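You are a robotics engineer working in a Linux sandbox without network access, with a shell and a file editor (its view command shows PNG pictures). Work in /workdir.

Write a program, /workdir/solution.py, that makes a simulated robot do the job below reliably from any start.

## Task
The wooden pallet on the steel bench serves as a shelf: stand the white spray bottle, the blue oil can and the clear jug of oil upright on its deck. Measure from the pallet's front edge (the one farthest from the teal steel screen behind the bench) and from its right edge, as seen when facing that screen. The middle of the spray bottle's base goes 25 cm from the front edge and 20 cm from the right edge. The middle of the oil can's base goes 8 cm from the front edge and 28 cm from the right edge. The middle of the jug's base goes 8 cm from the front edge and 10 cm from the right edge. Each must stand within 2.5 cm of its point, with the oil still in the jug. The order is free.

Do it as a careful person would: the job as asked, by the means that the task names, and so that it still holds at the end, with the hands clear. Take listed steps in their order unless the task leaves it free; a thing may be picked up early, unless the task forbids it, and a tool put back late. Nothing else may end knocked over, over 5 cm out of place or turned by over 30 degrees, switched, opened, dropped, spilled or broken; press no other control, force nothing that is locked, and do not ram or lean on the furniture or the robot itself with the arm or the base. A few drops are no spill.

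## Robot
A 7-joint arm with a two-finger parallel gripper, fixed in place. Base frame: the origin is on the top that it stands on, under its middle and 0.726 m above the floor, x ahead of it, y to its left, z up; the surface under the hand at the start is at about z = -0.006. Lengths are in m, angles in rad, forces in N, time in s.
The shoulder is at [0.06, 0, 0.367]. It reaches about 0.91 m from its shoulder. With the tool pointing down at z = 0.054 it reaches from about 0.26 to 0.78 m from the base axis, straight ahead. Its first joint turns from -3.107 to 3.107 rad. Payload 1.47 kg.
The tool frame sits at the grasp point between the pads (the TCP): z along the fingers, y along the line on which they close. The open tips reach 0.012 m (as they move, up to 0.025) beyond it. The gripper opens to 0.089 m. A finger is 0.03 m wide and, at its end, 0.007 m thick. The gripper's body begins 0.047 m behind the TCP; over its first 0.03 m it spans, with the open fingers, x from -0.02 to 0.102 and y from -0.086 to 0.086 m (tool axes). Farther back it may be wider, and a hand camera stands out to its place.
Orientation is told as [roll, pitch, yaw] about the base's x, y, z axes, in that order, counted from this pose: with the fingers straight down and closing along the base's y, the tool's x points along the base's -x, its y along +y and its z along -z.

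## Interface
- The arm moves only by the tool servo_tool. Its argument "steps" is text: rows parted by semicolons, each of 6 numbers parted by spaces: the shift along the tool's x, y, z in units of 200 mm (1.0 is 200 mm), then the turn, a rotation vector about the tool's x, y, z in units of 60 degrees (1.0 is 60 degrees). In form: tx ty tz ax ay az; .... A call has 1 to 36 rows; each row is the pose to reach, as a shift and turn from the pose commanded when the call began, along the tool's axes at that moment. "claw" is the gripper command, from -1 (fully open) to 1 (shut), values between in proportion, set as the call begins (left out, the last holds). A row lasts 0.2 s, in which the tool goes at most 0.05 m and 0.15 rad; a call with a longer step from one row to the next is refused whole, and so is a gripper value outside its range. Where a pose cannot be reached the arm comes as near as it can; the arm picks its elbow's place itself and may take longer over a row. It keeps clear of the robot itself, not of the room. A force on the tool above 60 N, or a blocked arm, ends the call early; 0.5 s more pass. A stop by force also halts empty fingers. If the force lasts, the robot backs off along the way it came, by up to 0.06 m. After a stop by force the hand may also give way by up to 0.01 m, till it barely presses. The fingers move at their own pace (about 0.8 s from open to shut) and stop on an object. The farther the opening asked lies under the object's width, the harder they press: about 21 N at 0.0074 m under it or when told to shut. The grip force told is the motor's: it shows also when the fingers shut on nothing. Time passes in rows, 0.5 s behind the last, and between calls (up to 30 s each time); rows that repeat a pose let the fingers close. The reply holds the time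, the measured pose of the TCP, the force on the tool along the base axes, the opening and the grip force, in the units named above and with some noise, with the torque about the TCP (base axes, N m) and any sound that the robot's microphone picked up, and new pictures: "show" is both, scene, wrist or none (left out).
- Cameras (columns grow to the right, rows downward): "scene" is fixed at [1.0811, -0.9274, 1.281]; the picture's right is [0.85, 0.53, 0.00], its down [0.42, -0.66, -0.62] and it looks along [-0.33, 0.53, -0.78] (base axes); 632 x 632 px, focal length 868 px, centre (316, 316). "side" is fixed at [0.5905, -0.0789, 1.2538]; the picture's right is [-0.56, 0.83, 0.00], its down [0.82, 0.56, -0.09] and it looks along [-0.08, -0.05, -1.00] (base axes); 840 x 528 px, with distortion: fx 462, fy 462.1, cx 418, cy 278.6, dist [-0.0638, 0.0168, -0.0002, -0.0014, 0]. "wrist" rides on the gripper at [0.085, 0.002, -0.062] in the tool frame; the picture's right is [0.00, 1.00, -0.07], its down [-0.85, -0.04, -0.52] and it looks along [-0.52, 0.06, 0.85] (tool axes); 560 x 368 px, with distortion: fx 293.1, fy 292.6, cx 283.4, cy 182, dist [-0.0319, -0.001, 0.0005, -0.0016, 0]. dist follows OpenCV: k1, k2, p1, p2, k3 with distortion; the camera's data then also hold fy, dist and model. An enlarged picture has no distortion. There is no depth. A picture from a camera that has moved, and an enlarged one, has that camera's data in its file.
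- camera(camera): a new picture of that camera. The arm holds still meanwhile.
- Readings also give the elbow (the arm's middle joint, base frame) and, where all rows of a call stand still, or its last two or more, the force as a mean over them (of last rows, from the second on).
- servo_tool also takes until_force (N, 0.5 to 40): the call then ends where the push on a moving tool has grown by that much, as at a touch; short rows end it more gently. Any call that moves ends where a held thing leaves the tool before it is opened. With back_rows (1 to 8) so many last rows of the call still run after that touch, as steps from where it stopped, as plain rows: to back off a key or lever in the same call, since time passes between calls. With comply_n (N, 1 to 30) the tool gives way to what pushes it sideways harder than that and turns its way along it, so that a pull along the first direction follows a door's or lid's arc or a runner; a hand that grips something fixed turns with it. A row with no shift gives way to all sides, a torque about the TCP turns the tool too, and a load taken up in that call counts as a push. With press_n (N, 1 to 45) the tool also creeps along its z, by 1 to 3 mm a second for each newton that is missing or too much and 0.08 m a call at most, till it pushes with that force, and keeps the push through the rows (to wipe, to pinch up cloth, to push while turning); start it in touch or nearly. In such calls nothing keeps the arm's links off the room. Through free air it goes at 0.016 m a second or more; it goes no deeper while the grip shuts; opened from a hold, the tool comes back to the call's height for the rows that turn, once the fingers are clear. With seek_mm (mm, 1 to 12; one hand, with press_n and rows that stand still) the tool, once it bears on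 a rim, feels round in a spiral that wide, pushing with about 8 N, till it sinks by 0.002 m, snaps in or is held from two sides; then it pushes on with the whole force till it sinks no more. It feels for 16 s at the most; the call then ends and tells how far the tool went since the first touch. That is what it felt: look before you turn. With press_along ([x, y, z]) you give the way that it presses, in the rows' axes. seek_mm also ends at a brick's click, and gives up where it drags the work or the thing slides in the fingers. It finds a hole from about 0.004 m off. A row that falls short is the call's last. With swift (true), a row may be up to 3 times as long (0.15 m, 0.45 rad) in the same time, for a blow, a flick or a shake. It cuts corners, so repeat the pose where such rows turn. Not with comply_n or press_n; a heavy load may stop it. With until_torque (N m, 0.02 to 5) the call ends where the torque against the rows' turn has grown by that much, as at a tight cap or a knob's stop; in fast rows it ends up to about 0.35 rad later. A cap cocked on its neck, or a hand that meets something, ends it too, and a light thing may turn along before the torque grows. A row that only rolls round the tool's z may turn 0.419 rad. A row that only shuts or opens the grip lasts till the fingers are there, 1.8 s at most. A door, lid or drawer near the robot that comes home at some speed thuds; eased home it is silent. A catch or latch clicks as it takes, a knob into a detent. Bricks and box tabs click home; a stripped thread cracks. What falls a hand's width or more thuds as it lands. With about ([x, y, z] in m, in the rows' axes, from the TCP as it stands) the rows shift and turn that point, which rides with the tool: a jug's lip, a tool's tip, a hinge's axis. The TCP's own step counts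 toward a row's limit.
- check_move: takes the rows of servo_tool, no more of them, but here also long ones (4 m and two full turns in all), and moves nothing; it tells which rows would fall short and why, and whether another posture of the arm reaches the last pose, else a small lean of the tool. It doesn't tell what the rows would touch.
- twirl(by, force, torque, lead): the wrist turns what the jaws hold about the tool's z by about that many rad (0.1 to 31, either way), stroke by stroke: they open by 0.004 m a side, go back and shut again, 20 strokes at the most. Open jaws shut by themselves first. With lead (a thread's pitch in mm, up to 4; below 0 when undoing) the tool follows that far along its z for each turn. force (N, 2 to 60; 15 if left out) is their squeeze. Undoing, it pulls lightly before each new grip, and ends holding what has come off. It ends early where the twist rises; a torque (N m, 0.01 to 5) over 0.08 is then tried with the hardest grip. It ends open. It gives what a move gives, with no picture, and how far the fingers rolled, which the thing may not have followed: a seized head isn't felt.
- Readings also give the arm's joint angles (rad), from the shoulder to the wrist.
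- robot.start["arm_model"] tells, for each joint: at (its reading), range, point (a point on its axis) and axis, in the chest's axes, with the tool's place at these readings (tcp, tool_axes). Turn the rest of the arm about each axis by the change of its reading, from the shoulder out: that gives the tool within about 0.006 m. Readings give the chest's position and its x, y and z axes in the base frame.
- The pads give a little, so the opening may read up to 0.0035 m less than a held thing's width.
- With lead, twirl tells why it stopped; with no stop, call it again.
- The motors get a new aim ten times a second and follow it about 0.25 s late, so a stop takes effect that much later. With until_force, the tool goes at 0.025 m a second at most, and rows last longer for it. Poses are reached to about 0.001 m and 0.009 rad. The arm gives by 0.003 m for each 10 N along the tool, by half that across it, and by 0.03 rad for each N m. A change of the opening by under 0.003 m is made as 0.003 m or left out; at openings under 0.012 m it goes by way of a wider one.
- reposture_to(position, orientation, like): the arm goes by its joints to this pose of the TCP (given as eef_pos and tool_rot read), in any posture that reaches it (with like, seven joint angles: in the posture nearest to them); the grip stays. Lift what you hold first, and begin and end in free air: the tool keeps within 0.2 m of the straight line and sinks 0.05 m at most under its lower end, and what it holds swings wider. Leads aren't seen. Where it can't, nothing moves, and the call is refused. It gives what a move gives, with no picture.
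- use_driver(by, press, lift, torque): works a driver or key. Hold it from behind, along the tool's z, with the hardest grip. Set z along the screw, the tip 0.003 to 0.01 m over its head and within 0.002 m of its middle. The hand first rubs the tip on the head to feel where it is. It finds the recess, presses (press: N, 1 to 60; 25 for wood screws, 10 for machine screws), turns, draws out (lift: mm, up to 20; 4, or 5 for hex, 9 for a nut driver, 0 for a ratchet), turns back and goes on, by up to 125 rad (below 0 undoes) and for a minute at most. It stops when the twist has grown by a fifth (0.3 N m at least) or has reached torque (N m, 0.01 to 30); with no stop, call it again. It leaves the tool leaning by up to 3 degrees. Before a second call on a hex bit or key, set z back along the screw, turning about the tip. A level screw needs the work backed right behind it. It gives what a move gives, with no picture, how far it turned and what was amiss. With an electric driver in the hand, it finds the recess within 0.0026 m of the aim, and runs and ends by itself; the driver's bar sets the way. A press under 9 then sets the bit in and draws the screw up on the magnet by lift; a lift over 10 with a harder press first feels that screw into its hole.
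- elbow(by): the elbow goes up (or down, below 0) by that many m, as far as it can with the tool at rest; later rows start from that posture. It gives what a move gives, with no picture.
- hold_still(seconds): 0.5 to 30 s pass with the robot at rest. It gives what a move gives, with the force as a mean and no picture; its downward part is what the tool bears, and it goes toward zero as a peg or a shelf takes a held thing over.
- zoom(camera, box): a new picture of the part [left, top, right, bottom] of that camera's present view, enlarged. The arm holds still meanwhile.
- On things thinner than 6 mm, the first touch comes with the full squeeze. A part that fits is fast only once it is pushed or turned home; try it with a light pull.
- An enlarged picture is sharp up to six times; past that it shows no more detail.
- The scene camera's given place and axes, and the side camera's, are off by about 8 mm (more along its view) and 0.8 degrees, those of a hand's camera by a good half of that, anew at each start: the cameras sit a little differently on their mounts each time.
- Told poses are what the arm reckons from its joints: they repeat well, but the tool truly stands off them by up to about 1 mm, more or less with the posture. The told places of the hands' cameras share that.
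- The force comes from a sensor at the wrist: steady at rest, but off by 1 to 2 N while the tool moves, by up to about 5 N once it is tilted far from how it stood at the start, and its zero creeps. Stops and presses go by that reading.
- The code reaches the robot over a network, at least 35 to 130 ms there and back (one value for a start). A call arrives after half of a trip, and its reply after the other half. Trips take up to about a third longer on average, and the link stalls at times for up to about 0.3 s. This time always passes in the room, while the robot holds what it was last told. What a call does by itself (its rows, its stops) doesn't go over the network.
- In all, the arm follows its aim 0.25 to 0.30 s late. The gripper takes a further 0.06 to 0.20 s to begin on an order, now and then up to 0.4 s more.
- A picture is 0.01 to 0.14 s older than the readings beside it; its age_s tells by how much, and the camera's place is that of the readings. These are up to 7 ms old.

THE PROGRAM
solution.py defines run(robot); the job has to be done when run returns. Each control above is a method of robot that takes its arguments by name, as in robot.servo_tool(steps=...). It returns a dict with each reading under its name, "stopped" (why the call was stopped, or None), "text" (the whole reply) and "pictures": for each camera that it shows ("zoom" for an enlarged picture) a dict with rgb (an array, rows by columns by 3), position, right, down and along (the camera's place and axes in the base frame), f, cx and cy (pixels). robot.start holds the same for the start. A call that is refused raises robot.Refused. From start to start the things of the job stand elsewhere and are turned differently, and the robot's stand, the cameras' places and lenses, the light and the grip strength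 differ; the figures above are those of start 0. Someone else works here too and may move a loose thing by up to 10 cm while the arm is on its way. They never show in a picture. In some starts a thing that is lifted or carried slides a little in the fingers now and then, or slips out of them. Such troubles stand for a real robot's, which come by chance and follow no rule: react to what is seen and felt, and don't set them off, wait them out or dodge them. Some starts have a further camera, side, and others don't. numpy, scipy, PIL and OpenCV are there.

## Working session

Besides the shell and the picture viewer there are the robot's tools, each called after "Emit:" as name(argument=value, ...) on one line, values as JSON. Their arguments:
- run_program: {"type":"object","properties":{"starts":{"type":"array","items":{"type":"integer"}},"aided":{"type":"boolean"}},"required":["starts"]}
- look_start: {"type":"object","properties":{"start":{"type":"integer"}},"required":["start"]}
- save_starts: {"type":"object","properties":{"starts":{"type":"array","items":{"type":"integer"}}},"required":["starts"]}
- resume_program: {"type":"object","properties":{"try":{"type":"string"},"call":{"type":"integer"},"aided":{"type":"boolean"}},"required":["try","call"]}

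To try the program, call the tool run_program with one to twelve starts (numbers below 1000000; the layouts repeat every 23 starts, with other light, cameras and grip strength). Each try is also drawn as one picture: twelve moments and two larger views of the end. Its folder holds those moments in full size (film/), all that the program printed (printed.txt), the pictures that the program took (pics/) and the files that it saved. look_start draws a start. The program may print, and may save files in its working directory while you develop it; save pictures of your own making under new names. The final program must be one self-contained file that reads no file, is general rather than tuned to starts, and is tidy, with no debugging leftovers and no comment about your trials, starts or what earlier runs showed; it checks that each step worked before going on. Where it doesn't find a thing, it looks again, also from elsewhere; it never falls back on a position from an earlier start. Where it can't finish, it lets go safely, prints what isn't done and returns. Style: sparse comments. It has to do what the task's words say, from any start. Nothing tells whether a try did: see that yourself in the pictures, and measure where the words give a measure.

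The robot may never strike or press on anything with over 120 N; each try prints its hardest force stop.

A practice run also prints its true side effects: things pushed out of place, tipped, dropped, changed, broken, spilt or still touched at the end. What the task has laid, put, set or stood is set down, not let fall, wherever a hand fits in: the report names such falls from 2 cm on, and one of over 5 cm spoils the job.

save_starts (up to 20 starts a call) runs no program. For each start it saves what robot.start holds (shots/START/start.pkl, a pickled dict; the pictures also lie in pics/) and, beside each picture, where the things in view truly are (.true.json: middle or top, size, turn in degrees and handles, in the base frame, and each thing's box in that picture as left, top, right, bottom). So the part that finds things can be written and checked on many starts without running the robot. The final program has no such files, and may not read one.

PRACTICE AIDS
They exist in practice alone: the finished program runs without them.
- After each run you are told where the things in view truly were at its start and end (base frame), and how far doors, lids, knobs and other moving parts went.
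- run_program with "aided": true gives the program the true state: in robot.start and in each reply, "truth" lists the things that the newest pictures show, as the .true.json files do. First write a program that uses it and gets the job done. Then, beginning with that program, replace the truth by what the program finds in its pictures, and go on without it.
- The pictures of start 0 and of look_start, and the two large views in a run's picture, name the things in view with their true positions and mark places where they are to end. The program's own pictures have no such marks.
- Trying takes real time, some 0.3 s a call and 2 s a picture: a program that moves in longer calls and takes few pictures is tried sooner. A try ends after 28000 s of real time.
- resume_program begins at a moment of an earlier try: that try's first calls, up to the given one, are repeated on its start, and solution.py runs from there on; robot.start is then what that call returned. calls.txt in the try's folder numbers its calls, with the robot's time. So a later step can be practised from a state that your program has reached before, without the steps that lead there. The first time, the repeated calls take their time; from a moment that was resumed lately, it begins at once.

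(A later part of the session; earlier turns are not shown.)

```bash
cd /workdir && ls -la . src dev runs && wc -l src/*.py && cat src/a_geometry.py src/b_things.py
```

```text
.:
total 92
drwxr-xr-x  9 agent agent  4096 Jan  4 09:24 .
drwxr-xr-x 22 root  root   4096 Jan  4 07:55 ..
-rw-r--r--  1 agent agent   132 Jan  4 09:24 build_aided.sh
drwxr-xr-x  2 agent agent  4096 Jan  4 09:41 dev
-rw-r--r--  1 agent agent   630 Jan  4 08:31 lst.py
-rw-r--r--  1 agent agent   435 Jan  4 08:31 mont.py
drwxr-xr-x  2 agent agent  4096 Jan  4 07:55 pics
-rw-r--r--  1 agent agent   819 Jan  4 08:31 rel.py
drwxr-xr-x 24 agent agent  4096 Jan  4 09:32 runs
drwxr-xr-x 34 agent agent  4096 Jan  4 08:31 shots
-rw-r--r--  1 agent agent 39429 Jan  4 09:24 solution.py
drwxr-xr-x  2 agent agent  4096 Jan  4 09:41 src
drwxr-xr-x  3 agent agent  4096 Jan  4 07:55 start0
drwxr-xr-x  2 agent agent  4096 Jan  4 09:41 v

dev:
total 112
drwxr-xr-x 2 agent agent 4096 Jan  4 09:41 .
drwxr-xr-x 9 agent agent 4096 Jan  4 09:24 ..
-rw-r--r-- 1 agent agent 5412 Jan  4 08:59 aided1.py
-rw-r--r-- 1 agent agent 4126 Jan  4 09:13 aided2.py
-rw-r--r-- 1 agent agent 6232 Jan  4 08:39 base0.py
-rw-r--r-- 1 agent agent 1899 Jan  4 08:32 e1.py
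-rw-r--r-- 1 agent agent  450 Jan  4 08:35 e2.py
-rw-r--r-- 1 agent agent  381 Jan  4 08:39 e3.py
-rw-r--r-- 1 agent agent  839 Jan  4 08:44 e4.py
-rw-r--r-- 1 agent agent  769 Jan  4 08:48 e5.py
-rw-r--r-- 1 agent agent 1099 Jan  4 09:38 env.py
-rw-r--r-- 1 agent agent 3996 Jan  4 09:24 job0.py
-rw-r--r-- 1 agent agent 1030 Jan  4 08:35 ortho.py
-rw-r--r-- 1 agent agent  773 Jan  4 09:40 overlay.py
-rw-r--r-- 1 agent agent  616 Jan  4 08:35 show.py
-rw-r--r-- 1 agent agent 1645 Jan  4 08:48 t1.py
-rw-r--r-- 1 agent agent  316 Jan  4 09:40 t2.py
-rw-r--r-- 1 agent agent 2350 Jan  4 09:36 tcal.py
-rw-r--r-- 1 agent agent 1142 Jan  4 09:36 tcol.py
-rw-r--r-- 1 agent agent 1546 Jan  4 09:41 tfind.py
-rw-r--r-- 1 agent agent 1339 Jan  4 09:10 tgrasp.py
-rw-r--r-- 1 agent agent  506 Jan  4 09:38 tpal.py
-rw-r--r-- 1 agent agent 1020 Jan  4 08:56 tplan.py
-rw-r--r-- 1 agent agent  532 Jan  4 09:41 truth.py
-rw-r--r-- 1 agent agent 1329 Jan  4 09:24 views0.py

runs:
total 96
drwxr-xr-x 24 agent agent 4096 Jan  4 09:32 .
drwxr-xr-x  9 agent agent 4096 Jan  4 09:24 ..
drwxr-xr-x  4 agent agent 4096 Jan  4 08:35 003_start3
drwxr-xr-x  4 agent agent 4096 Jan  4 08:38 004_start11
drwxr-xr-x  4 agent agent 4096 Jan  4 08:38 004_start2
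drwxr-xr-x  4 agent agent 4096 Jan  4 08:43 005_start14
drwxr-xr-x  4 agent agent 4096 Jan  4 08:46 006_start14
drwxr-xr-x  4 agent agent 4096 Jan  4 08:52 007_start16
drwxr-xr-x  4 agent agent 4096 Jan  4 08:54 007_start30
drwxr-xr-x  4 agent agent 4096 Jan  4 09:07 008_start13
drwxr-xr-x  4 agent agent 4096 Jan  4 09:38 008_start4
drwxr-xr-x  4 agent agent 4096 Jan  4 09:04 008_start5
drwxr-xr-x  4 agent agent 4096 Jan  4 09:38 009_start0
drwxr-xr-x  4 agent agent 4096 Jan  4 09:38 009_start13
drwxr-xr-x  4 agent agent 4096 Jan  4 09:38 009_start5
drwxr-xr-x  4 agent agent 4096 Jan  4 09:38 009_start6
drwxr-xr-x  4 agent agent 4096 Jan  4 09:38 010_start107
drwxr-xr-x  4 agent agent 4096 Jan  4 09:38 010_start17
drwxr-xr-x  4 agent agent 4096 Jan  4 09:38 010_start208
drwxr-xr-x  4 agent agent 4096 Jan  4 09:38 010_start309
drwxr-xr-x  4 agent agent 4096 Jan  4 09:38 010_start410
drwxr-xr-x  4 agent agent 4096 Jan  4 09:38 010_start511
drwxr-xr-x  4 agent agent 4096 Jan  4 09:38 010_start612
drwxr-xr-x  4 agent agent 4096 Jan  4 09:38 010_start713

src:
total 76
drwxr-xr-x 2 agent agent  4096 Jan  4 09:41 .
drwxr-xr-x 9 agent agent  4096 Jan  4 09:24 ..
-rw-r--r-- 1 agent agent  3482 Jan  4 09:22 a_geometry.py
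-rw-r--r-- 1 agent agent  8276 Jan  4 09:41 b_things.py
-rw-r--r-- 1 agent agent 15487 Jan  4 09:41 c_plan.py
-rw-r--r-- 1 agent agent  6172 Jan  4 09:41 d_views.py
-rw-r--r-- 1 agent agent  3569 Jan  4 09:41 e1_calibrate.py
-rw-r--r-- 1 agent agent  3104 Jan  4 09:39 e2_pallet.py
-rw-r--r-- 1 agent agent  7520 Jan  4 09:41 e3_find.py
-rw-r--r-- 1 agent agent  4127 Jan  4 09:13 f_arm.py
-rw-r--r-- 1 agent agent  3996 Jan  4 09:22 g_job.py
   98 src/a_geometry.py
  165 src/b_things.py
  303 src/c_plan.py
  123 src/d_views.py
   65 src/e1_calibrate.py
   59 src/e2_pallet.py
  132 src/e3_find.py
   88 src/f_arm.py
   89 src/g_job.py
 1122 total
"""Stand the spray bottle, the oil can and the jug of oil on their points on the pallet."""
from dataclasses import dataclass, field
from itertools import combinations, product

import cv2
import numpy as np
from scipy.optimize import least_squares
from scipy.spatial import ConvexHull, cKDTree
from scipy.spatial.transform import Rotation

UP = np.array([0.0, 0.0, 1.0])
POINTING_DOWN = np.diag([-1.0, 1.0, -1.0])
FULL_OPENING = 0.089
PALLET_HEIGHT = 0.13
TRAVEL_HEIGHT = 0.40


# ---------------------------------------------------------------- geometry

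def unit(v):
    return v / np.maximum(np.linalg.norm(v, axis=-1, keepdims=True), 1e-12)


def wrap(angle):
    return (angle + np.pi) % (2 * np.pi) - np.pi


def make_pose(rotation, position):
    rotation, position = np.asarray(rotation, float), np.asarray(position, float)
    pose = np.zeros(np.broadcast_shapes(rotation.shape[:-2], position.shape[:-1]) + (4, 4))
    pose[..., :3, :3], pose[..., :3, 3], pose[..., 3, 3] = rotation, position, 1
    return pose


def shift(vector):
    return make_pose(np.eye(3), vector)


def turn(rotvec):
    rotvec = np.asarray(rotvec, float)
    matrix = Rotation.from_rotvec(rotvec.reshape(-1, 3)).as_matrix()
    return make_pose(matrix.reshape(rotvec.shape + (3,)), np.zeros(3))


def upright(position, yaw):
    return shift(position) @ turn(np.multiply.outer(yaw, UP))


def origin(pose):
    return pose[..., :3, 3]


def yaw_of(pose):
    return np.arctan2(pose[..., 1, 0], pose[..., 0, 0])


def lean_of(pose):
    return np.arccos(np.clip(pose[..., 2, 2], -1, 1))


def transform(pose, points):
    return points @ np.swapaxes(pose[..., :3, :3], -1, -2) + pose[..., None, :3, 3]


def turn_between(a, b):
    """Rotation vector, in base axes, that takes pose a to pose b."""
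    matrix = b[..., :3, :3] @ np.swapaxes(a[..., :3, :3], -1, -2)
    return Rotation.from_matrix(matrix.reshape(-1, 3, 3)).as_rotvec().reshape(matrix.shape[:-1])


def blend(a, b, share):
    rotation = turn(turn_between(a, b) * share) @ a
    return make_pose(rotation[..., :3, :3], origin(a) + (origin(b) - origin(a)) * share)


def line(a, b, step=0.03, step_angle=0.1):
    """Poses that lead from a to b, without a."""
    count = max(np.linalg.norm(origin(b) - origin(a), axis=-1).max() / step,
                np.linalg.norm(turn_between(a, b), axis=-1).max() / step_angle)
    count = max(1, int(np.ceil(count - 1e-6)))
    return [blend(a, b, k / count) for k in range(1, count + 1)]


def paced(poses, step=0.035, step_angle=0.14):
    """Evenly spaced poses along a path, without the first, with a gentle start and end."""
    poses = np.array(poses)
    lengths = np.maximum(np.linalg.norm(np.diff(origin(poses), axis=0), axis=1) / step,
                         np.linalg.norm(turn_between(poses[:-1], poses[1:]), axis=1) / step_angle)
    count = int(lengths.sum()) + 3
    speeds = np.minimum(3, np.minimum(np.arange(count), np.arange(count)[::-1]) + 1)
    places = np.interp(np.cumsum(speeds) / speeds.sum() * lengths.sum(), np.r_[0, np.cumsum(lengths)], range(len(poses)))
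    return [blend(poses[int(place)], poses[int(np.ceil(place))], place % 1) for place in places]


def hand_pose(position, heading, tilt, bank=0.0):
    """Fingers tilted from straight down toward heading, camera on top; angles in degrees."""
    heading, tilt, bank = np.radians([heading, tilt, bank])
    return upright(position, heading) @ turn([bank, 0, 0]) @ turn([0, -tilt, 0]) @ turn([np.pi, 0, 0])


# ---------------------------------------------------------------- the three things
# A thing's frame sits in the middle of its base, with x toward its handle or the back of its head.

def rings(*levels, count=32):
    """Corners of a convex body given as level ellipses (z, radius) or (z, along x, along y)."""
    angle = np.arange(count) * 2 * np.pi / count
    return np.vstack([np.c_[radii[0] * np.cos(angle), radii[-1] * np.sin(angle), np.full(count, z)]
                      for z, *radii in levels])


def slab(outline, half_width):
    """Corners of a convex (x, z) outline drawn out along y."""
    return np.array([(x, y, z) for x, z in outline for y in (-half_width, half_width)])


def bent_rod(colour, *stations):
    """Convex pieces of a rod through stations (x, z, half thickness, half width)."""
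    stations = np.array(stations)
    middles = np.c_[stations[:, 0], np.zeros(len(stations)), stations[:, 1]]
    normals = np.cross(unit(np.gradient(middles, axis=0)), [0, 1, 0])
    angle = np.arange(12) * np.pi / 6
    sections = [middle + np.outer(np.cos(angle), thick * normal) + np.outer(np.sin(angle), [0, wide, 0])
                for middle, normal, (thick, wide) in zip(middles, normals, stations[:, 2:])]
    return [(colour, np.vstack(pair)) for pair in zip(sections, sections[1:])]


def facets_of(parts, spacing):
    """Evenly spread points on the parts, with their normals and colours."""
    weights = np.array([(i, j, 20 - i - j) for i in range(21) for j in range(21 - i)]) / 20
    hulls = [(colour, ConvexHull(corners)) for colour, corners in parts]
    points = np.vstack([(weights @ hull.points[hull.simplices]).reshape(-1, 3) for _, hull in hulls])
    normals = np.vstack([hull.equations[:, :3] for _, hull in hulls]).repeat(len(weights), axis=0)
    colours = np.hstack([[colour] * len(hull.simplices) for colour, hull in hulls]).repeat(len(weights))
    order = np.random.default_rng(0).permutation(len(points))
    kept = order[np.unique(np.round(points[order] / spacing), axis=0, return_index=True)[1]]
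    return points[kept], normals[kept], colours[kept]


def strokes_along(spacing, *corners):
    """Short strokes (n, 2, 3) that follow one another through the corners."""
    points = [np.linspace(a, b, 2 + int(np.linalg.norm(np.subtract(b, a)) / spacing))
              for a, b in zip(corners, corners[1:])]
    return np.vstack([np.stack([run[:-1], run[1:]], axis=1) for run in points])


def hoop(z, radius, lip=0.0):
    """Strokes round a level circle that bulges toward -x by lip."""
    angle = np.linspace(-np.pi, np.pi, 101)
    radius = radius + lip * np.exp(-(angle / 0.3) ** 2)
    return strokes_along(1, *np.c_[-radius * np.cos(angle), radius * np.sin(angle), np.full(len(angle), z)])


def pinch_from_above(x, lowest, heading, tilt):
    """A hand that closes along y, with its pads about x and their lowest corner at the given height."""
    drop = 0.024 * np.cos(np.radians(tilt)) + 0.015 * abs(np.sin(np.radians(tilt)))
    ahead = 0.006 * np.sin(np.radians(tilt)) * np.cos(np.radians(heading))
    return hand_pose([x - ahead, 0, lowest + drop], heading, tilt)


@dataclass
class Grasp:
    pose: np.ndarray
    back_off: np.ndarray
    opening: float
    widths: tuple
    cost: float


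class Thing:
    name = ""
    goal = (0.0, 0.0)  # from the pallet's front edge, from its right edge
    parts = ()  # convex pieces: colour, corners
    lines = {}  # borders that show besides the parts' outlines

    def __init__(self):
        self.pose = None
        self.scale = np.ones(3)
        corners = np.vstack([corners for _, corners in self.parts])
        directions = np.array(list(product((-1, -0.4, 0, 0.4, 1), repeat=3)))
        self.extremes = corners[np.unique(np.argmax(corners @ directions.T, axis=0))]
        self.fine_skin = facets_of(self.parts, 0.007)[0]
        self.coarse_skin = np.vstack([facets_of(self.parts, 0.035)[0], self.extremes])
        self.facets = facets_of(self.parts, 0.02)

    def point(self, local):
        return transform(self.pose, np.array([local]) * self.scale)[0]

    def spot(self, pallet):
        return transform(pallet, np.array([[-self.goal[1], self.goal[0], 0.0]]))[0]


class SprayBottle(Thing):
    name = "spray bottle"
    goal = (0.25, 0.20)
    middle = (0.0, 0.0, 0.15)
    parts = [
        ("label", rings((0.001, 0.047, 0.025), (0.008, 0.052, 0.029), (0.10, 0.052, 0.029))),
        ("white", rings((0.10, 0.052, 0.029), (0.12, 0.050, 0.028), (0.135, 0.045, 0.026), (0.187, 0.0135))),
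        ("white", rings((0.187, 0.0135), (0.205, 0.0135))),
        ("green", rings((0.205, 0.016), (0.222, 0.016))),
        ("green", rings((0.222, 0.011), (0.237, 0.011))),
        ("white", slab([(-0.044, 0.244), (-0.044, 0.269), (0.025, 0.269), (0.038, 0.233), (-0.015, 0.237)], 0.012)),
        ("green", slab([(-0.058, 0.251), (-0.058, 0.266), (-0.044, 0.266), (-0.044, 0.251)], 0.008)),
        ("green", slab([(-0.041, 0.243), (-0.034, 0.243), (-0.039, 0.2), (-0.046, 0.215)], 0.005)),
    ]

    def grasps(self):
        """Pinches of the head's flat sides, above the collar."""
        return [Grasp(pinch_from_above(0.0, 0.229, heading, tilt), 0.06 * UP, 0.08, (0.017, 0.028), abs(tilt - 25) / 100)
                for heading, tilts in ((180, range(-30, 81, 10)), (0, range(-30, 41, 10))) for tilt in tilts]


class OilCan(Thing):
    name = "oil can"
    goal = (0.08, 0.28)
    middle = (-0.01, 0.0, 0.09)
    parts = [
        ("blue", rings((0.0, 0.036), (0.004, 0.039), (0.062, 0.039), (0.091, 0.018))),
        ("brass", rings((0.091, 0.0195), (0.103, 0.0195), (0.111, 0.008))),
        ("brass", rings((0.111, 0.008), (0.126, 0.008), count=16)),
        *bent_rod("brass", (0.0, 0.126, 0.004, 0.004), (-0.007, 0.142, 0.004, 0.004), (-0.017, 0.156, 0.004, 0.004),
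                  (-0.036, 0.171, 0.004, 0.004), (-0.066, 0.181, 0.0035, 0.0035), (-0.119, 0.181, 0.002, 0.002)),
        *bent_rod("steel", (0.008, 0.124, 0.001, 0.006), (0.03, 0.128, 0.001, 0.006), (0.058, 0.115, 0.001, 0.006)),
        *bent_rod("blue", (0.02, 0.102, 0.0015, 0.008), (0.052, 0.097, 0.0015, 0.008), (0.062, 0.085, 0.0015, 0.008),
                  (0.062, 0.026, 0.0015, 0.008), (0.039, 0.014, 0.0015, 0.008)),
    ]

    def grasps(self):
        """Pinches of the spout's root, which lies over the can's middle: from above, or else from the side."""
        length, _, height = self.scale
        grasps = [Grasp(pinch_from_above(-0.011 * length, 0.132 * height, heading, tilt), 0.07 * UP, 0.07,
                        (0.003, 0.019), abs(tilt - 20) / 100)
                  for heading, tilts in ((180, range(0, 71, 10)), (0, range(-30, 21, 10))) for tilt in tilts]
        for side, swing in product((1, -1), (50, 62, 75, 88, 100)):
            pose = hand_pose([-0.0125 * length, 0, 0.151 * height], 90 * side, swing, -40 * side) @ shift([0, 0, -0.006])
            grasps.append(Grasp(pose, np.array([0, -0.06 * side, 0]), 0.05, (0.003, 0.019), 1.5 + abs(swing - 80) / 100))
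        return grasps


class Jug(Thing):
    name = "jug"
    goal = (0.08, 0.10)
    middle = (0.0, 0.0, 0.10)
    height = 0.145
    parts = [
        ("clear", rings((0.0, 0.051), (height, 0.0605))),
        ("clear", slab([(-0.05, height), (-0.072, height), (-0.055, 0.11)], 0.008)),
        ("clear", slab([(0.058, 0.118), (0.058, 0.129), (0.09, 0.13), (0.101, 0.118)], 0.011)),
        ("clear", slab([(0.089, 0.118), (0.101, 0.118), (0.099, 0.035), (0.089, 0.035)], 0.011)),
        ("oil", rings((0.0475, 0.04), (0.048, 0.052))),
    ]
    lines = {"rim": hoop(height, 0.06, lip=0.013), "oil": hoop(0.048, 0.052)}

    def grasps(self):
        """Pinches of the wall, clear of the handle and the lip, with the pads along its taper."""
        grasps = []
        for around, side, way, tilt in product((45, 65, 85, 105, 120), (1, -1), (1, -1), (-25, -12, 0, 12, 25)):
            depth = 0.032 - abs(tilt) * 0.0005
            pose = turn(np.radians(around * side) * UP) @ hand_pose(
                [0.0585 - 0.062 * depth, 0, self.height - depth], 90 * way, tilt, 4.5 * way)
            grasps.append(Grasp(pose, (depth + 0.04) * UP, 0.044, (0.0015, 0.013),
                                abs(tilt - 3) / 40 + abs(around - 80) / 150))
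        return grasps
```

```bash
cd /workdir && cat src/c_plan.py src/d_views.py
```

```text
# ---------------------------------------------------------------- the arm's reach and bulk

# Rods (link, from, to, radius) about the shoulder, with all joints at zero.
ARM_RODS = [
    (0, (0, 0, -0.22), (0, 0, 0), 0.056),
    (1, (0, 0.075, 0), (0, 0.07, 0.1), 0.052),
    (1, (0, 0.01, 0.12), (0, 0, 0.2), 0.05),
    (2, (0.03, 0.03, 0.25), (0.052, 0.03, 0.293), 0.055),
    (3, (0.052, -0.03, 0.293), (0.052, -0.085, 0.293), 0.046),
    (3, (0.03, -0.085, 0.33), (-0.025, -0.075, 0.41), 0.038),
    (3, (-0.025, -0.01, 0.41), (-0.025, 0, 0.49), 0.045),
    (4, (-0.025, -0.035, 0.53), (-0.025, -0.082, 0.59), 0.033),
    (4, (-0.025, -0.075, 0.635), (-0.025, -0.04, 0.635), 0.042),
    (5, (-0.025, 0, 0.635), (-0.101, 0, 0.63), 0.045),
    (5, (-0.101, 0, 0.665), (-0.101, 0, 0.70), 0.043),
]
# Balls (x, y, z, radius) in the tool frame.
HAND_BALLS = [(0, 0, -0.15, 0.05), (0, 0.02, -0.11, 0.038), (0, -0.02, -0.11, 0.038), (0, -0.045, -0.17, 0.014),
              (-0.04, 0, -0.09, 0.024), (-0.04, 0, -0.11, 0.024), (0.092, 0, -0.076, 0.024), (0.058, 0, -0.107, 0.014)]
STRETCHED_ELBOW = 0.60
LEAST_GAP = 0.008
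CARRY_CLEARANCE = 0.03


def jaw_balls(opening):
    half = opening / 2
    return np.array([(x, side * y, z, radius) for side in (1, -1) for x, y, z, radius in (
        (0.007, half + 0.005, 0.012, 0.011), (-0.007, half + 0.005, 0.012, 0.011), (0, half + 0.004, -0.008, 0.016),
        (0, half + 0.01, -0.032, 0.016), (0, 0.036 + 0.72 * half, -0.058, 0.02), (0, 0.027, -0.072, 0.03))])


class Chain:
    """Kinematics for many postures at once."""

    def __init__(self, start):
        model = start["arm_model"]
        chest = make_pose(np.array(start["chest axes"]).T, start["chest position"])
        self.low, self.high = (np.array(model["range"]) + [0.06, -0.06]).T
        self.points = transform(chest, np.array(model["point"]))
        self.axes = unit(np.array(model["axis"]) @ chest[:3, :3].T)
        self.tool = chest @ make_pose(np.array(model["tool_axes"]).T, model["tcp"])
        links = self.links(-np.array([model["at"]]))
        (self.points,), (self.axes,) = self.joints(links)
        self.tool = links[0, 6] @ self.tool
        self.shoulder = self.points[0]

        balls = [(link, *(self.shoulder + middle), radius) for link, a, b, radius in ARM_RODS
                 for middle in np.linspace(a, b, 2 + int(np.linalg.norm(np.subtract(b, a)) / 0.05))]
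        balls += [(6, *transform(self.tool, np.array([ball[:3]]))[0], ball[3]) for ball in HAND_BALLS]
        balls = np.array(balls)
        self.ball_link, self.ball_middle, self.ball_radius = balls[:, 0].astype(int), balls[:, 1:4], balls[:, 4]
        self.may_meet = np.nonzero(np.subtract.outer(self.ball_link, self.ball_link) >= 3)

    def links(self, angles):
        links = shift(self.points) @ turn(angles[:, :, None] * self.axes) @ shift(-self.points)
        for k in range(1, 7):
            links[:, k] = links[:, k - 1] @ links[:, k]
        return links

    def joints(self, links):
        turns = links[..., :3, :3]
        return (np.einsum("nkij,kj->nki", turns, self.points) + origin(links),
                np.einsum("nkij,kj->nki", turns, self.axes))

    def tool_pose(self, angles):
        return self.links(angles)[:, 6] @ self.tool

    def solve(self, poses, angles, rounds=8):
        """Least joint motion from angles to the poses, as the arm itself does it; also who got there."""
        angles, busy = angles.copy(), np.arange(len(angles))
        for _ in range(rounds):
            if not len(busy):
                break
            links = self.links(angles[busy])
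            tool = links[:, 6] @ self.tool
            error = np.c_[origin(poses[busy]) - origin(tool), 0.3 * turn_between(tool, poses[busy])]
            off = np.linalg.norm(error, axis=1) > 4e-4
            busy, (points, axes) = busy[off], self.joints(links[off])
            rates = np.concatenate([np.cross(axes, origin(tool[off])[:, None] - points), 0.3 * axes], axis=2)
            damped = np.swapaxes(rates, 1, 2) @ rates + 1e-4 * np.eye(6)
            step = (rates @ np.linalg.solve(damped, error[off, :, None]))[..., 0]
            step /= np.maximum(1, np.abs(step).max(axis=1, keepdims=True) / 0.3)
            angles[busy] = np.clip(angles[busy] + step, self.low, self.high)
        reached = angles[:, 3] > STRETCHED_ELBOW
        reached[busy] = False
        return angles, reached

    def bearing(self, position):
        return np.arctan2(position[..., 1] - self.shoulder[1], position[..., 0] - self.shoulder[0])

    def postures(self, poses):
        """Several postures for each pose, with the index of the pose that each reaches."""
        seeds = np.array([(-0.6 * swing, 0.3, swing, 1.8, roll, bend, -roll)
                          for swing in (0, 0.9, -0.9) for roll, bend in ((0, 0.6), (1.6, 0.8), (-1.6, 0.8))])
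        index = np.repeat(np.arange(len(poses)), len(seeds))
        angles = np.tile(seeds, (len(poses), 1))
        angles[:, 0] += self.bearing(origin(poses))[index]
        angles, reached = self.solve(poses[index], angles, rounds=40)
        return index[reached], angles[reached]

    def balls(self, angles):
        links = self.links(angles)[:, self.ball_link]
        return np.einsum("nkij,kj->nki", links[..., :3, :3], self.ball_middle) + origin(links)

    def own_gap(self, balls):
        a, b = self.may_meet
        return (np.linalg.norm(balls[:, a] - balls[:, b], axis=2) - self.ball_radius[a] - self.ball_radius[b]).min(1)

    def strain(self, angles):
        """A cost for twisted, stretched, laid back or nearly limited postures."""
        spare = np.minimum(angles - self.low, self.high - angles).min(axis=1)
        return (0.1 * np.abs(angles[:, [2, 4, 6]]) @ [1.5, 1, 1] + 2 * np.maximum(0, 0.4 - spare)
                + 2 * np.maximum(0, 0.95 - angles[:, 3]) + 2 * np.maximum(0, -0.6 - angles[:, 1]))


def box_gap(points, boxes):
    """Distance from points to the nearest of the boxes (x0, x1, y0, y1, z0, z1)."""
    x, y, z = np.moveaxis(points, -1, 0)
    return np.sqrt(np.min([(x - x.clip(x0, x1)) ** 2 + (y - y.clip(y0, y1)) ** 2 + (z - z.clip(z0, z1)) ** 2
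                           for x0, x1, y0, y1, z0, z1 in boxes], axis=0))


def crowding(gap, ample=0.045, least=LEAST_GAP):
    return np.where(gap < least, np.inf, 2 * (np.maximum(0, ample - gap) / (ample - least)) ** 2)


class Room:
    """What the arm keeps off. The pallet's frame: deck's front right corner, x to the right, y to the back."""

    STAND = [(-0.13, 0.142, -0.12, 0.222, 0.0, 0.10), (-0.11, -0.05, 0.14, 0.20, 0.0, 2.0)]
    DECK = (-0.9, 0.0, 0.0, 1.2, -1.0, 0.0)
    BENCH = (-3.0, 3.0, -3.0, 3.0, -1.0, -PALLET_HEIGHT)
    # Space that is left to the cartons beside and behind the free part of the deck.
    STORES = [(-1.2, -0.385, 0.0, 0.7, 0.0, 0.18), (-1.2, -0.385, -0.09, 0.0, 0.125, 0.17),
              (-0.9, 0.0, 0.37, 0.7, 0.0, 0.15), (-1.5, 1.0, 0.7, 2.0, -1.0, 0.3),
              (0.0, 0.32, 0.02, 0.7, -1.0, -0.005), (0.32, 1.0, 0.0, 0.7, -1.0, 0.06)]

    def __init__(self, chain, pallet=None, things=(), task=None):
        self.chain, self.pallet = chain, pallet
        self.into_pallet = None if pallet is None else np.linalg.inv(pallet)
        skins = {thing: transform(thing.pose, thing.fine_skin * thing.scale)
                 for thing in things if thing.pose is not None}
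        self.task = cKDTree(skins.pop(task)) if task in skins else None
        self.others = cKDTree(np.vstack(list(skins.values()))) if skins else None

    def gap(self, points, resting=False):
        """Free distance around points; resting leaves out the tops that things stand on."""
        gap = box_gap(points, self.STAND)
        if self.into_pallet is None:
            gap = np.minimum(gap, points[..., 2] - (TRAVEL_HEIGHT - 0.08))
        else:
            boxes = self.STORES if resting else [*self.STORES, self.DECK, self.BENCH]
            gap = np.minimum(gap, box_gap(transform(self.into_pallet, points), boxes))
        if self.others:
            gap = np.minimum(gap, self.others.query(points, distance_upper_bound=0.11)[0])
        return gap

    def ground(self, points):
        """The height of the deck or the bench under the points."""
        beside = box_gap(transform(self.into_pallet, points) * [1, 1, 0], [self.DECK]) > 0
        return self.pallet[2, 3] - PALLET_HEIGHT * beside

    def ramp(self, points):
        """How far points lie under the deck, or under a steep slope that leads up to it."""
        local = transform(self.into_pallet, points)
        return -2.5 * np.maximum(0, box_gap(local * [1, 1, 0], [self.DECK]) - 0.025) - local[..., 2]

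    def arm_gap(self, angles, opening, holding=False):
        """Least free distance around arm and hand. Only the jaws may come near the thing of the task."""
        chain, jaws = self.chain, jaw_balls(opening)
        balls = chain.balls(angles)
        moving = chain.ball_link > 0
        gap = self.gap(balls[:, moving])
        if self.task and not holding:
            gap = np.minimum(gap, self.task.query(balls[:, moving], distance_upper_bound=0.11)[0] + 0.004)
        jaw_gap = self.gap(transform(chain.tool_pose(angles), jaws[:, :3])) - jaws[:, 3]
        return np.min([(gap - chain.ball_radius[moving]).min(1), jaw_gap.min(1), 2 * chain.own_gap(balls)], axis=0)

    def follow(self, angles, path, opening, holding=False):
        """Postures at the end of a path and the least gap on the way, -1 where it can't be followed."""
        angles, gap = angles.copy(), np.ones(len(angles))
        for poses in path:
            live = np.flatnonzero(gap > -1)
            if not len(live):
                break
            poses = np.broadcast_to(poses, (len(angles), 4, 4))
            after, reached = self.chain.solve(poses[live], angles[live])
            reached &= np.abs(after - angles[live]).max(axis=1) < 0.5
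            gap[live] = np.where(reached, np.minimum(gap[live], self.arm_gap(after, opening, holding)), -1)
            angles[live] = after
        return angles, gap


# ---------------------------------------------------------------- planning

def raised(poses, least=0.0):
    rise = np.maximum(least, TRAVEL_HEIGHT - poses[..., 2, 3])
    return shift(np.multiply.outer(rise, UP)) @ poses


def way_out(tool, back_off):
    """Poses from a grasp up to the height at which the hand travels."""
    clear = shift(back_off) @ tool
    return line(tool, clear) + line(clear, raised(clear), step=0.04)


@dataclass
class Carry:
    cost: float
    choice: int
    across: list
    down: np.ndarray


def plan_carry(room, thing, angles, grasps, target, costs):
    """The best way to take the thing, held by one of these grasps in its posture, upright and low to the target."""
    chain, opening = room.chain, max(grasp.opening for grasp in grasps)
    start, skin = origin(thing.pose), thing.coarse_skin * thing.scale
    held = np.array([grasp.pose for grasp in grasps])
    back_offs = np.array([grasp.back_off for grasp in grasps])

    def moved(position, spin):
        return upright(position, spin) @ shift(-start) @ thing.pose

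    choice, extra = (a.ravel() for a in np.meshgrid(np.arange(len(grasps)), np.radians(np.arange(-180, 181, 15))))
    sweep = wrap(chain.bearing(target) - chain.bearing(start))
    spin = sweep + extra
    ends = moved(target, spin)
    index, final = chain.postures(ends @ held[choice])
    end_cost = np.full(len(choice), np.inf)
    if len(index):
        np.minimum.at(end_cost, index, chain.strain(final) + crowding(room.arm_gap(final, opening, True)))
    base_cost = costs[choice] + 0.15 * np.abs(extra) + crowding(room.gap(transform(ends, skin), True).min(1))

    routes = np.array(list(product((0.008 - PALLET_HEIGHT, 0, 0.035, 0.08, 0.17), (0, 0.07, -0.07, 0.16, -0.16))))
    route_cost = 6 * (routes[:, 0] - routes[0, 0]) + 2 * np.abs(routes[:, 1])
    bound = (base_cost + end_cost)[:, None] + route_cost
    ranked = np.argsort(bound, axis=None)[:min(1500, np.isfinite(bound).sum())]
    sideways = np.cross(UP, target - start) / max(0.2, np.linalg.norm(target - start))
    best = None
    for batch in np.split(ranked, range(100, len(ranked), 100)):
        if not len(batch) or best and best.cost < bound.flat[batch[0]] + 0.5:
            break
        end, route = np.unravel_index(batch, bound.shape)
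        count = int(max(3, np.linalg.norm(target - start) / 0.03, np.abs(spin[end]).max() / 0.15))
        stations = []
        for share in np.linspace(0, 1, count + 1):
            position = start + (target - start) * share + np.outer(routes[route, 1], sideways) * np.sin(np.pi * share)
            position[:, 2] = room.pallet[2, 3] + CARRY_CLEARANCE
            station = moved(position, spin[end] * share)
            level = np.maximum(routes[route, 0], room.ramp(transform(station, skin)).max(1) + CARRY_CLEARANCE)
            stations.append(shift(np.outer(level, UP)) @ station)
        across = [station @ held[choice[end]] for station in stations]
        down = ends[end] @ held[choice[end]]
        path = line(thing.pose @ held[choice[end]], across[0], step=0.05) + across + line(across[-1], down, step=0.05)
        final, gap = room.follow(angles[choice[end]], path, opening, True)
        back_off = np.einsum("nij,nj->ni", ends[end, :3, :3], back_offs[choice[end]])
        gap = np.minimum(gap, room.follow(final, line(down, shift(back_off) @ down), opening, True)[1])
        cost = base_cost[end] + route_cost[route] + chain.strain(final) + crowding(gap)
        live = np.flatnonzero(np.isfinite(cost))
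        if not len(live):
            continue
        swept = transform(np.array(stations)[:, live], skin)
        column_gap = np.linalg.norm(swept[..., :2] - chain.shoulder[:2], axis=-1) - 0.07
        cost[live] += crowding(np.minimum(room.gap(swept, True), column_gap)[1:].min(axis=(0, 2)), least=0.015)
        k = np.argmin(cost)
        if cost[k] < (best.cost if best else np.inf):
            best = Carry(cost[k], choice[end[k]], [poses[k] for poses in across], down[k])
    return best


@dataclass
class Pick:
    cost: float
    grasp: Grasp
    posture: np.ndarray  # at the height of travel, over the grasp


def plan_pick(room, thing, target, grasps):
    """The best of these grasps with which the thing can also be stood on the target."""
    chain = room.chain
    tools = thing.pose @ np.array([grasp.pose for grasp in grasps])
    back_offs = np.array([grasp.back_off for grasp in grasps]) @ thing.pose[:3, :3].T
    openings = np.array([grasp.opening for grasp in grasps])
    index, angles = chain.postures(tools)
    costs = np.array([grasp.cost for grasp in grasps])[index] + chain.strain(angles)
    above = angles.copy()
    for opening in set(openings[index]):
        group = np.flatnonzero(openings[index] == opening)
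        tool = tools[index[group]]
        above[group], gap = room.follow(angles[group], [tool] + way_out(tool, back_offs[index[group]]), opening)
        costs[group] += crowding(gap) + 0.3 * chain.strain(above[group])
    ranked = np.argsort(costs)[:np.isfinite(costs).sum()]
    ranked = [k for n, k in enumerate(ranked) if np.sum(index[ranked[:n]] == index[k]) < 2][:60]
    if not ranked:
        return None
    carry = plan_carry(room, thing, angles[ranked], [grasps[k] for k in index[ranked]], target, costs[ranked])
    if carry is None:
        return None
    k = ranked[carry.choice]
    return Pick(carry.cost, grasps[index[k]], above[k])


# ---------------------------------------------------------------- the hand camera

def camera_pose(picture):
    rotation = Rotation.from_matrix(np.array([picture["right"], picture["down"], picture["along"]]).T)
    return make_pose(rotation.as_matrix(), picture["position"])


def sample(image, pixels, blending=cv2.INTER_LINEAR):
    flat = pixels.reshape(-1, 2).astype(np.float32)
    padded = np.pad(flat, ((0, 1024 - len(flat) % 1024), (0, 0))).reshape(-1, 1024, 2)
    values = cv2.remap(image, padded, None, blending)
    return values.reshape(-1, *image.shape[2:])[:len(flat)].reshape(pixels.shape[:-1] + image.shape[2:])


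def blurred(image, sigma):
    return cv2.GaussianBlur(image, (0, 0), sigma)


def tints(rgb):
    """Log brightness, warmth (red over blue) and greenness. A colour cast only shifts them."""
    red, green, blue = np.moveaxis(np.log(rgb.astype(np.float32) + 4), -1, 0)
    return np.stack([(red + green + blue) / 3, red - blue, green - (red + blue) / 2], axis=-1)


def edge_field(rgb):
    """Edges as vectors at twice their angle, about 1 long however strong their contrast."""
    image = blurred(np.log(rgb.astype(np.float32) + 40), 0.7)
    dx, dy = (cv2.Sobel(image, -1, *order, scale=1 / 8) for order in ((1, 0), (0, 1)))
    energy = (dx ** 2 + dy ** 2).sum(2)
    field = np.dstack([(dx ** 2 - dy ** 2).sum(2), 2 * (dx * dy).sum(2)])
    return field / (2.2 * blurred(energy, 2.5) + 3 * np.median(energy))[..., None]


def colour_field(tint):
    """How much each pixel is like each of COLOURS, from -1 to 1."""
    light, warmth, green = np.moveaxis(tint, -1, 0)

    def within(*margins):
        return np.clip(np.min(margins, axis=0), -1, 1)

    like = {"white": within((0.14 - np.abs(warmth + 0.01)) / 0.05, (0.09 - np.abs(green)) / 0.03, (light - 4.45) / 0.25),
            "green": within((green - 0.21) / 0.06, (0.45 - np.abs(warmth)) / 0.1, (light - 3.2) / 0.3),
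            "blue": within((-warmth - green - 0.58) / 0.12, (0.04 - green) / 0.05, (light - 2.9) / 0.3),
            "oil": within((warmth - 0.48) / 0.12, (green - 0.16) / 0.05, (4.7 - light) / 0.2)}
    like["wood"] = (np.tanh(2 * (light - 4.5)) + np.tanh(6 * warmth)) / 2
    like["label"] = np.maximum(like["white"], like["green"])
    return {colour: np.ascontiguousarray(image, np.float32) for colour, image in like.items()}


class View:
    def __init__(self, picture, tool, opening):
        self.rgb = np.ascontiguousarray(picture["rgb"], np.uint8)
        self.focal = picture["f"]
        self.centre = np.array([picture["cx"], picture["cy"]]) - 0.5
        if picture.get("dist") is not None:
            lens, ideal = (np.array([[self.focal, 0, self.centre[0]], [0, fy, self.centre[1]], [0, 0, 1]])
                           for fy in (picture["fy"], self.focal))
            self.rgb = cv2.undistort(self.rgb, lens, np.array(picture["dist"]), None, ideal)
        self.tool, self.opening, self.told = tool, opening, camera_pose(picture)
        self.tint = tints(blurred(self.rgb.astype(np.float32), 0.8))
        self.adjust(np.eye(4), np.zeros(3))

        free = np.pad(np.ones(np.subtract(self.rgb.shape[:2], 8), np.float32), 4)
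        for side in (1, -1):
            finger = [(x, side * (opening / 2 + y), z) for x in (-0.02, 0.02)
                      for y, z in ((-0.005, 0.028), (0.013, 0.028), (-0.012, -0.05), (0.045, -0.05))]
            outline = self.project(transform(tool, np.array(finger)))
            cv2.fillConvexPoly(free, cv2.convexHull(outline.astype(np.int32)), 0)
        self.free = free
        self.raw_edges = edge_field(self.rgb)
        edges = self.raw_edges * free[..., None]
        self.edges = {"sharp": edges, "soft": 2.5 * blurred(edges, 2.5)}

    def adjust(self, correction, cast):
        self.pose = self.told @ correction
        self.inverse = np.linalg.inv(self.pose)
        self.colours = colour_field(self.tint - cast)

    def edge_match(self, edges, strokes, colour=None):
        """How well strokes (..., 2, 3) run along edges of the picture, with the colour on their right alone."""
        ends = self.project(strokes.reshape(-1, 3)).reshape(strokes.shape[:-1] + (2,))
        middles, ways = (ends[..., 0, :] + ends[..., 1, :]) / 2, ends[..., 1, :] - ends[..., 0, :]
        dx, dy = np.moveaxis(ways, -1, 0) / (np.hypot(ways[..., 0], ways[..., 1]) + 1e-9)
        found = sample(edges, middles)
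        match = found[..., 0] * (dy ** 2 - dx ** 2) - found[..., 1] * 2 * dx * dy
        if colour in self.colours:
            right = 2.5 * np.stack([-dy, dx], axis=-1)
            match += (sample(self.colours[colour], middles + right) - sample(self.colours[colour], middles - right)) / 4
        return match

    def project(self, points):
        local = transform(self.inverse, points)
        return self.centre + self.focal * local[..., :2] / np.maximum(local[..., 2:], 1e-3)

    def rays(self, pixels):
        return np.c_[(pixels - self.centre) / self.focal, np.ones(len(pixels))] @ self.pose[:3, :3].T

    def on_level(self, pixels, height):
        rays = self.rays(pixels)
        return origin(self.pose) + rays * ((height - self.pose[2, 3]) / np.minimum(rays[:, 2], -1e-3))[:, None]


class Camera:
    def __init__(self, robot, arm):
        self.robot, self.arm = robot, arm
        self.lens = robot.start["pictures"]["wrist"]
        self.mount = np.linalg.inv(arm.tool) @ camera_pose(self.lens)
        self.correction, self.cast = np.eye(4), np.zeros(3)

    def view(self, half_angle=None):
        """A picture, enlarged to reach this far (as a tangent) above and below its middle."""
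        height, width = self.lens["rgb"].shape[:2]
        share = 1.0 if half_angle is None else 2 * half_angle * self.lens["f"] / height
        if share > 0.9:
            picture = self.robot.camera(camera="wrist")["pictures"]["wrist"]
        else:
            box = [round(size * (1 + way * share) / 2) for way in (-1, 1) for size in (width, height)]
            picture = self.robot.zoom(camera="wrist", box=box)["pictures"]["zoom"]
        view = View(picture, self.arm.tool, self.arm.opening)
        view.adjust(self.correction, self.cast)
        return view
```

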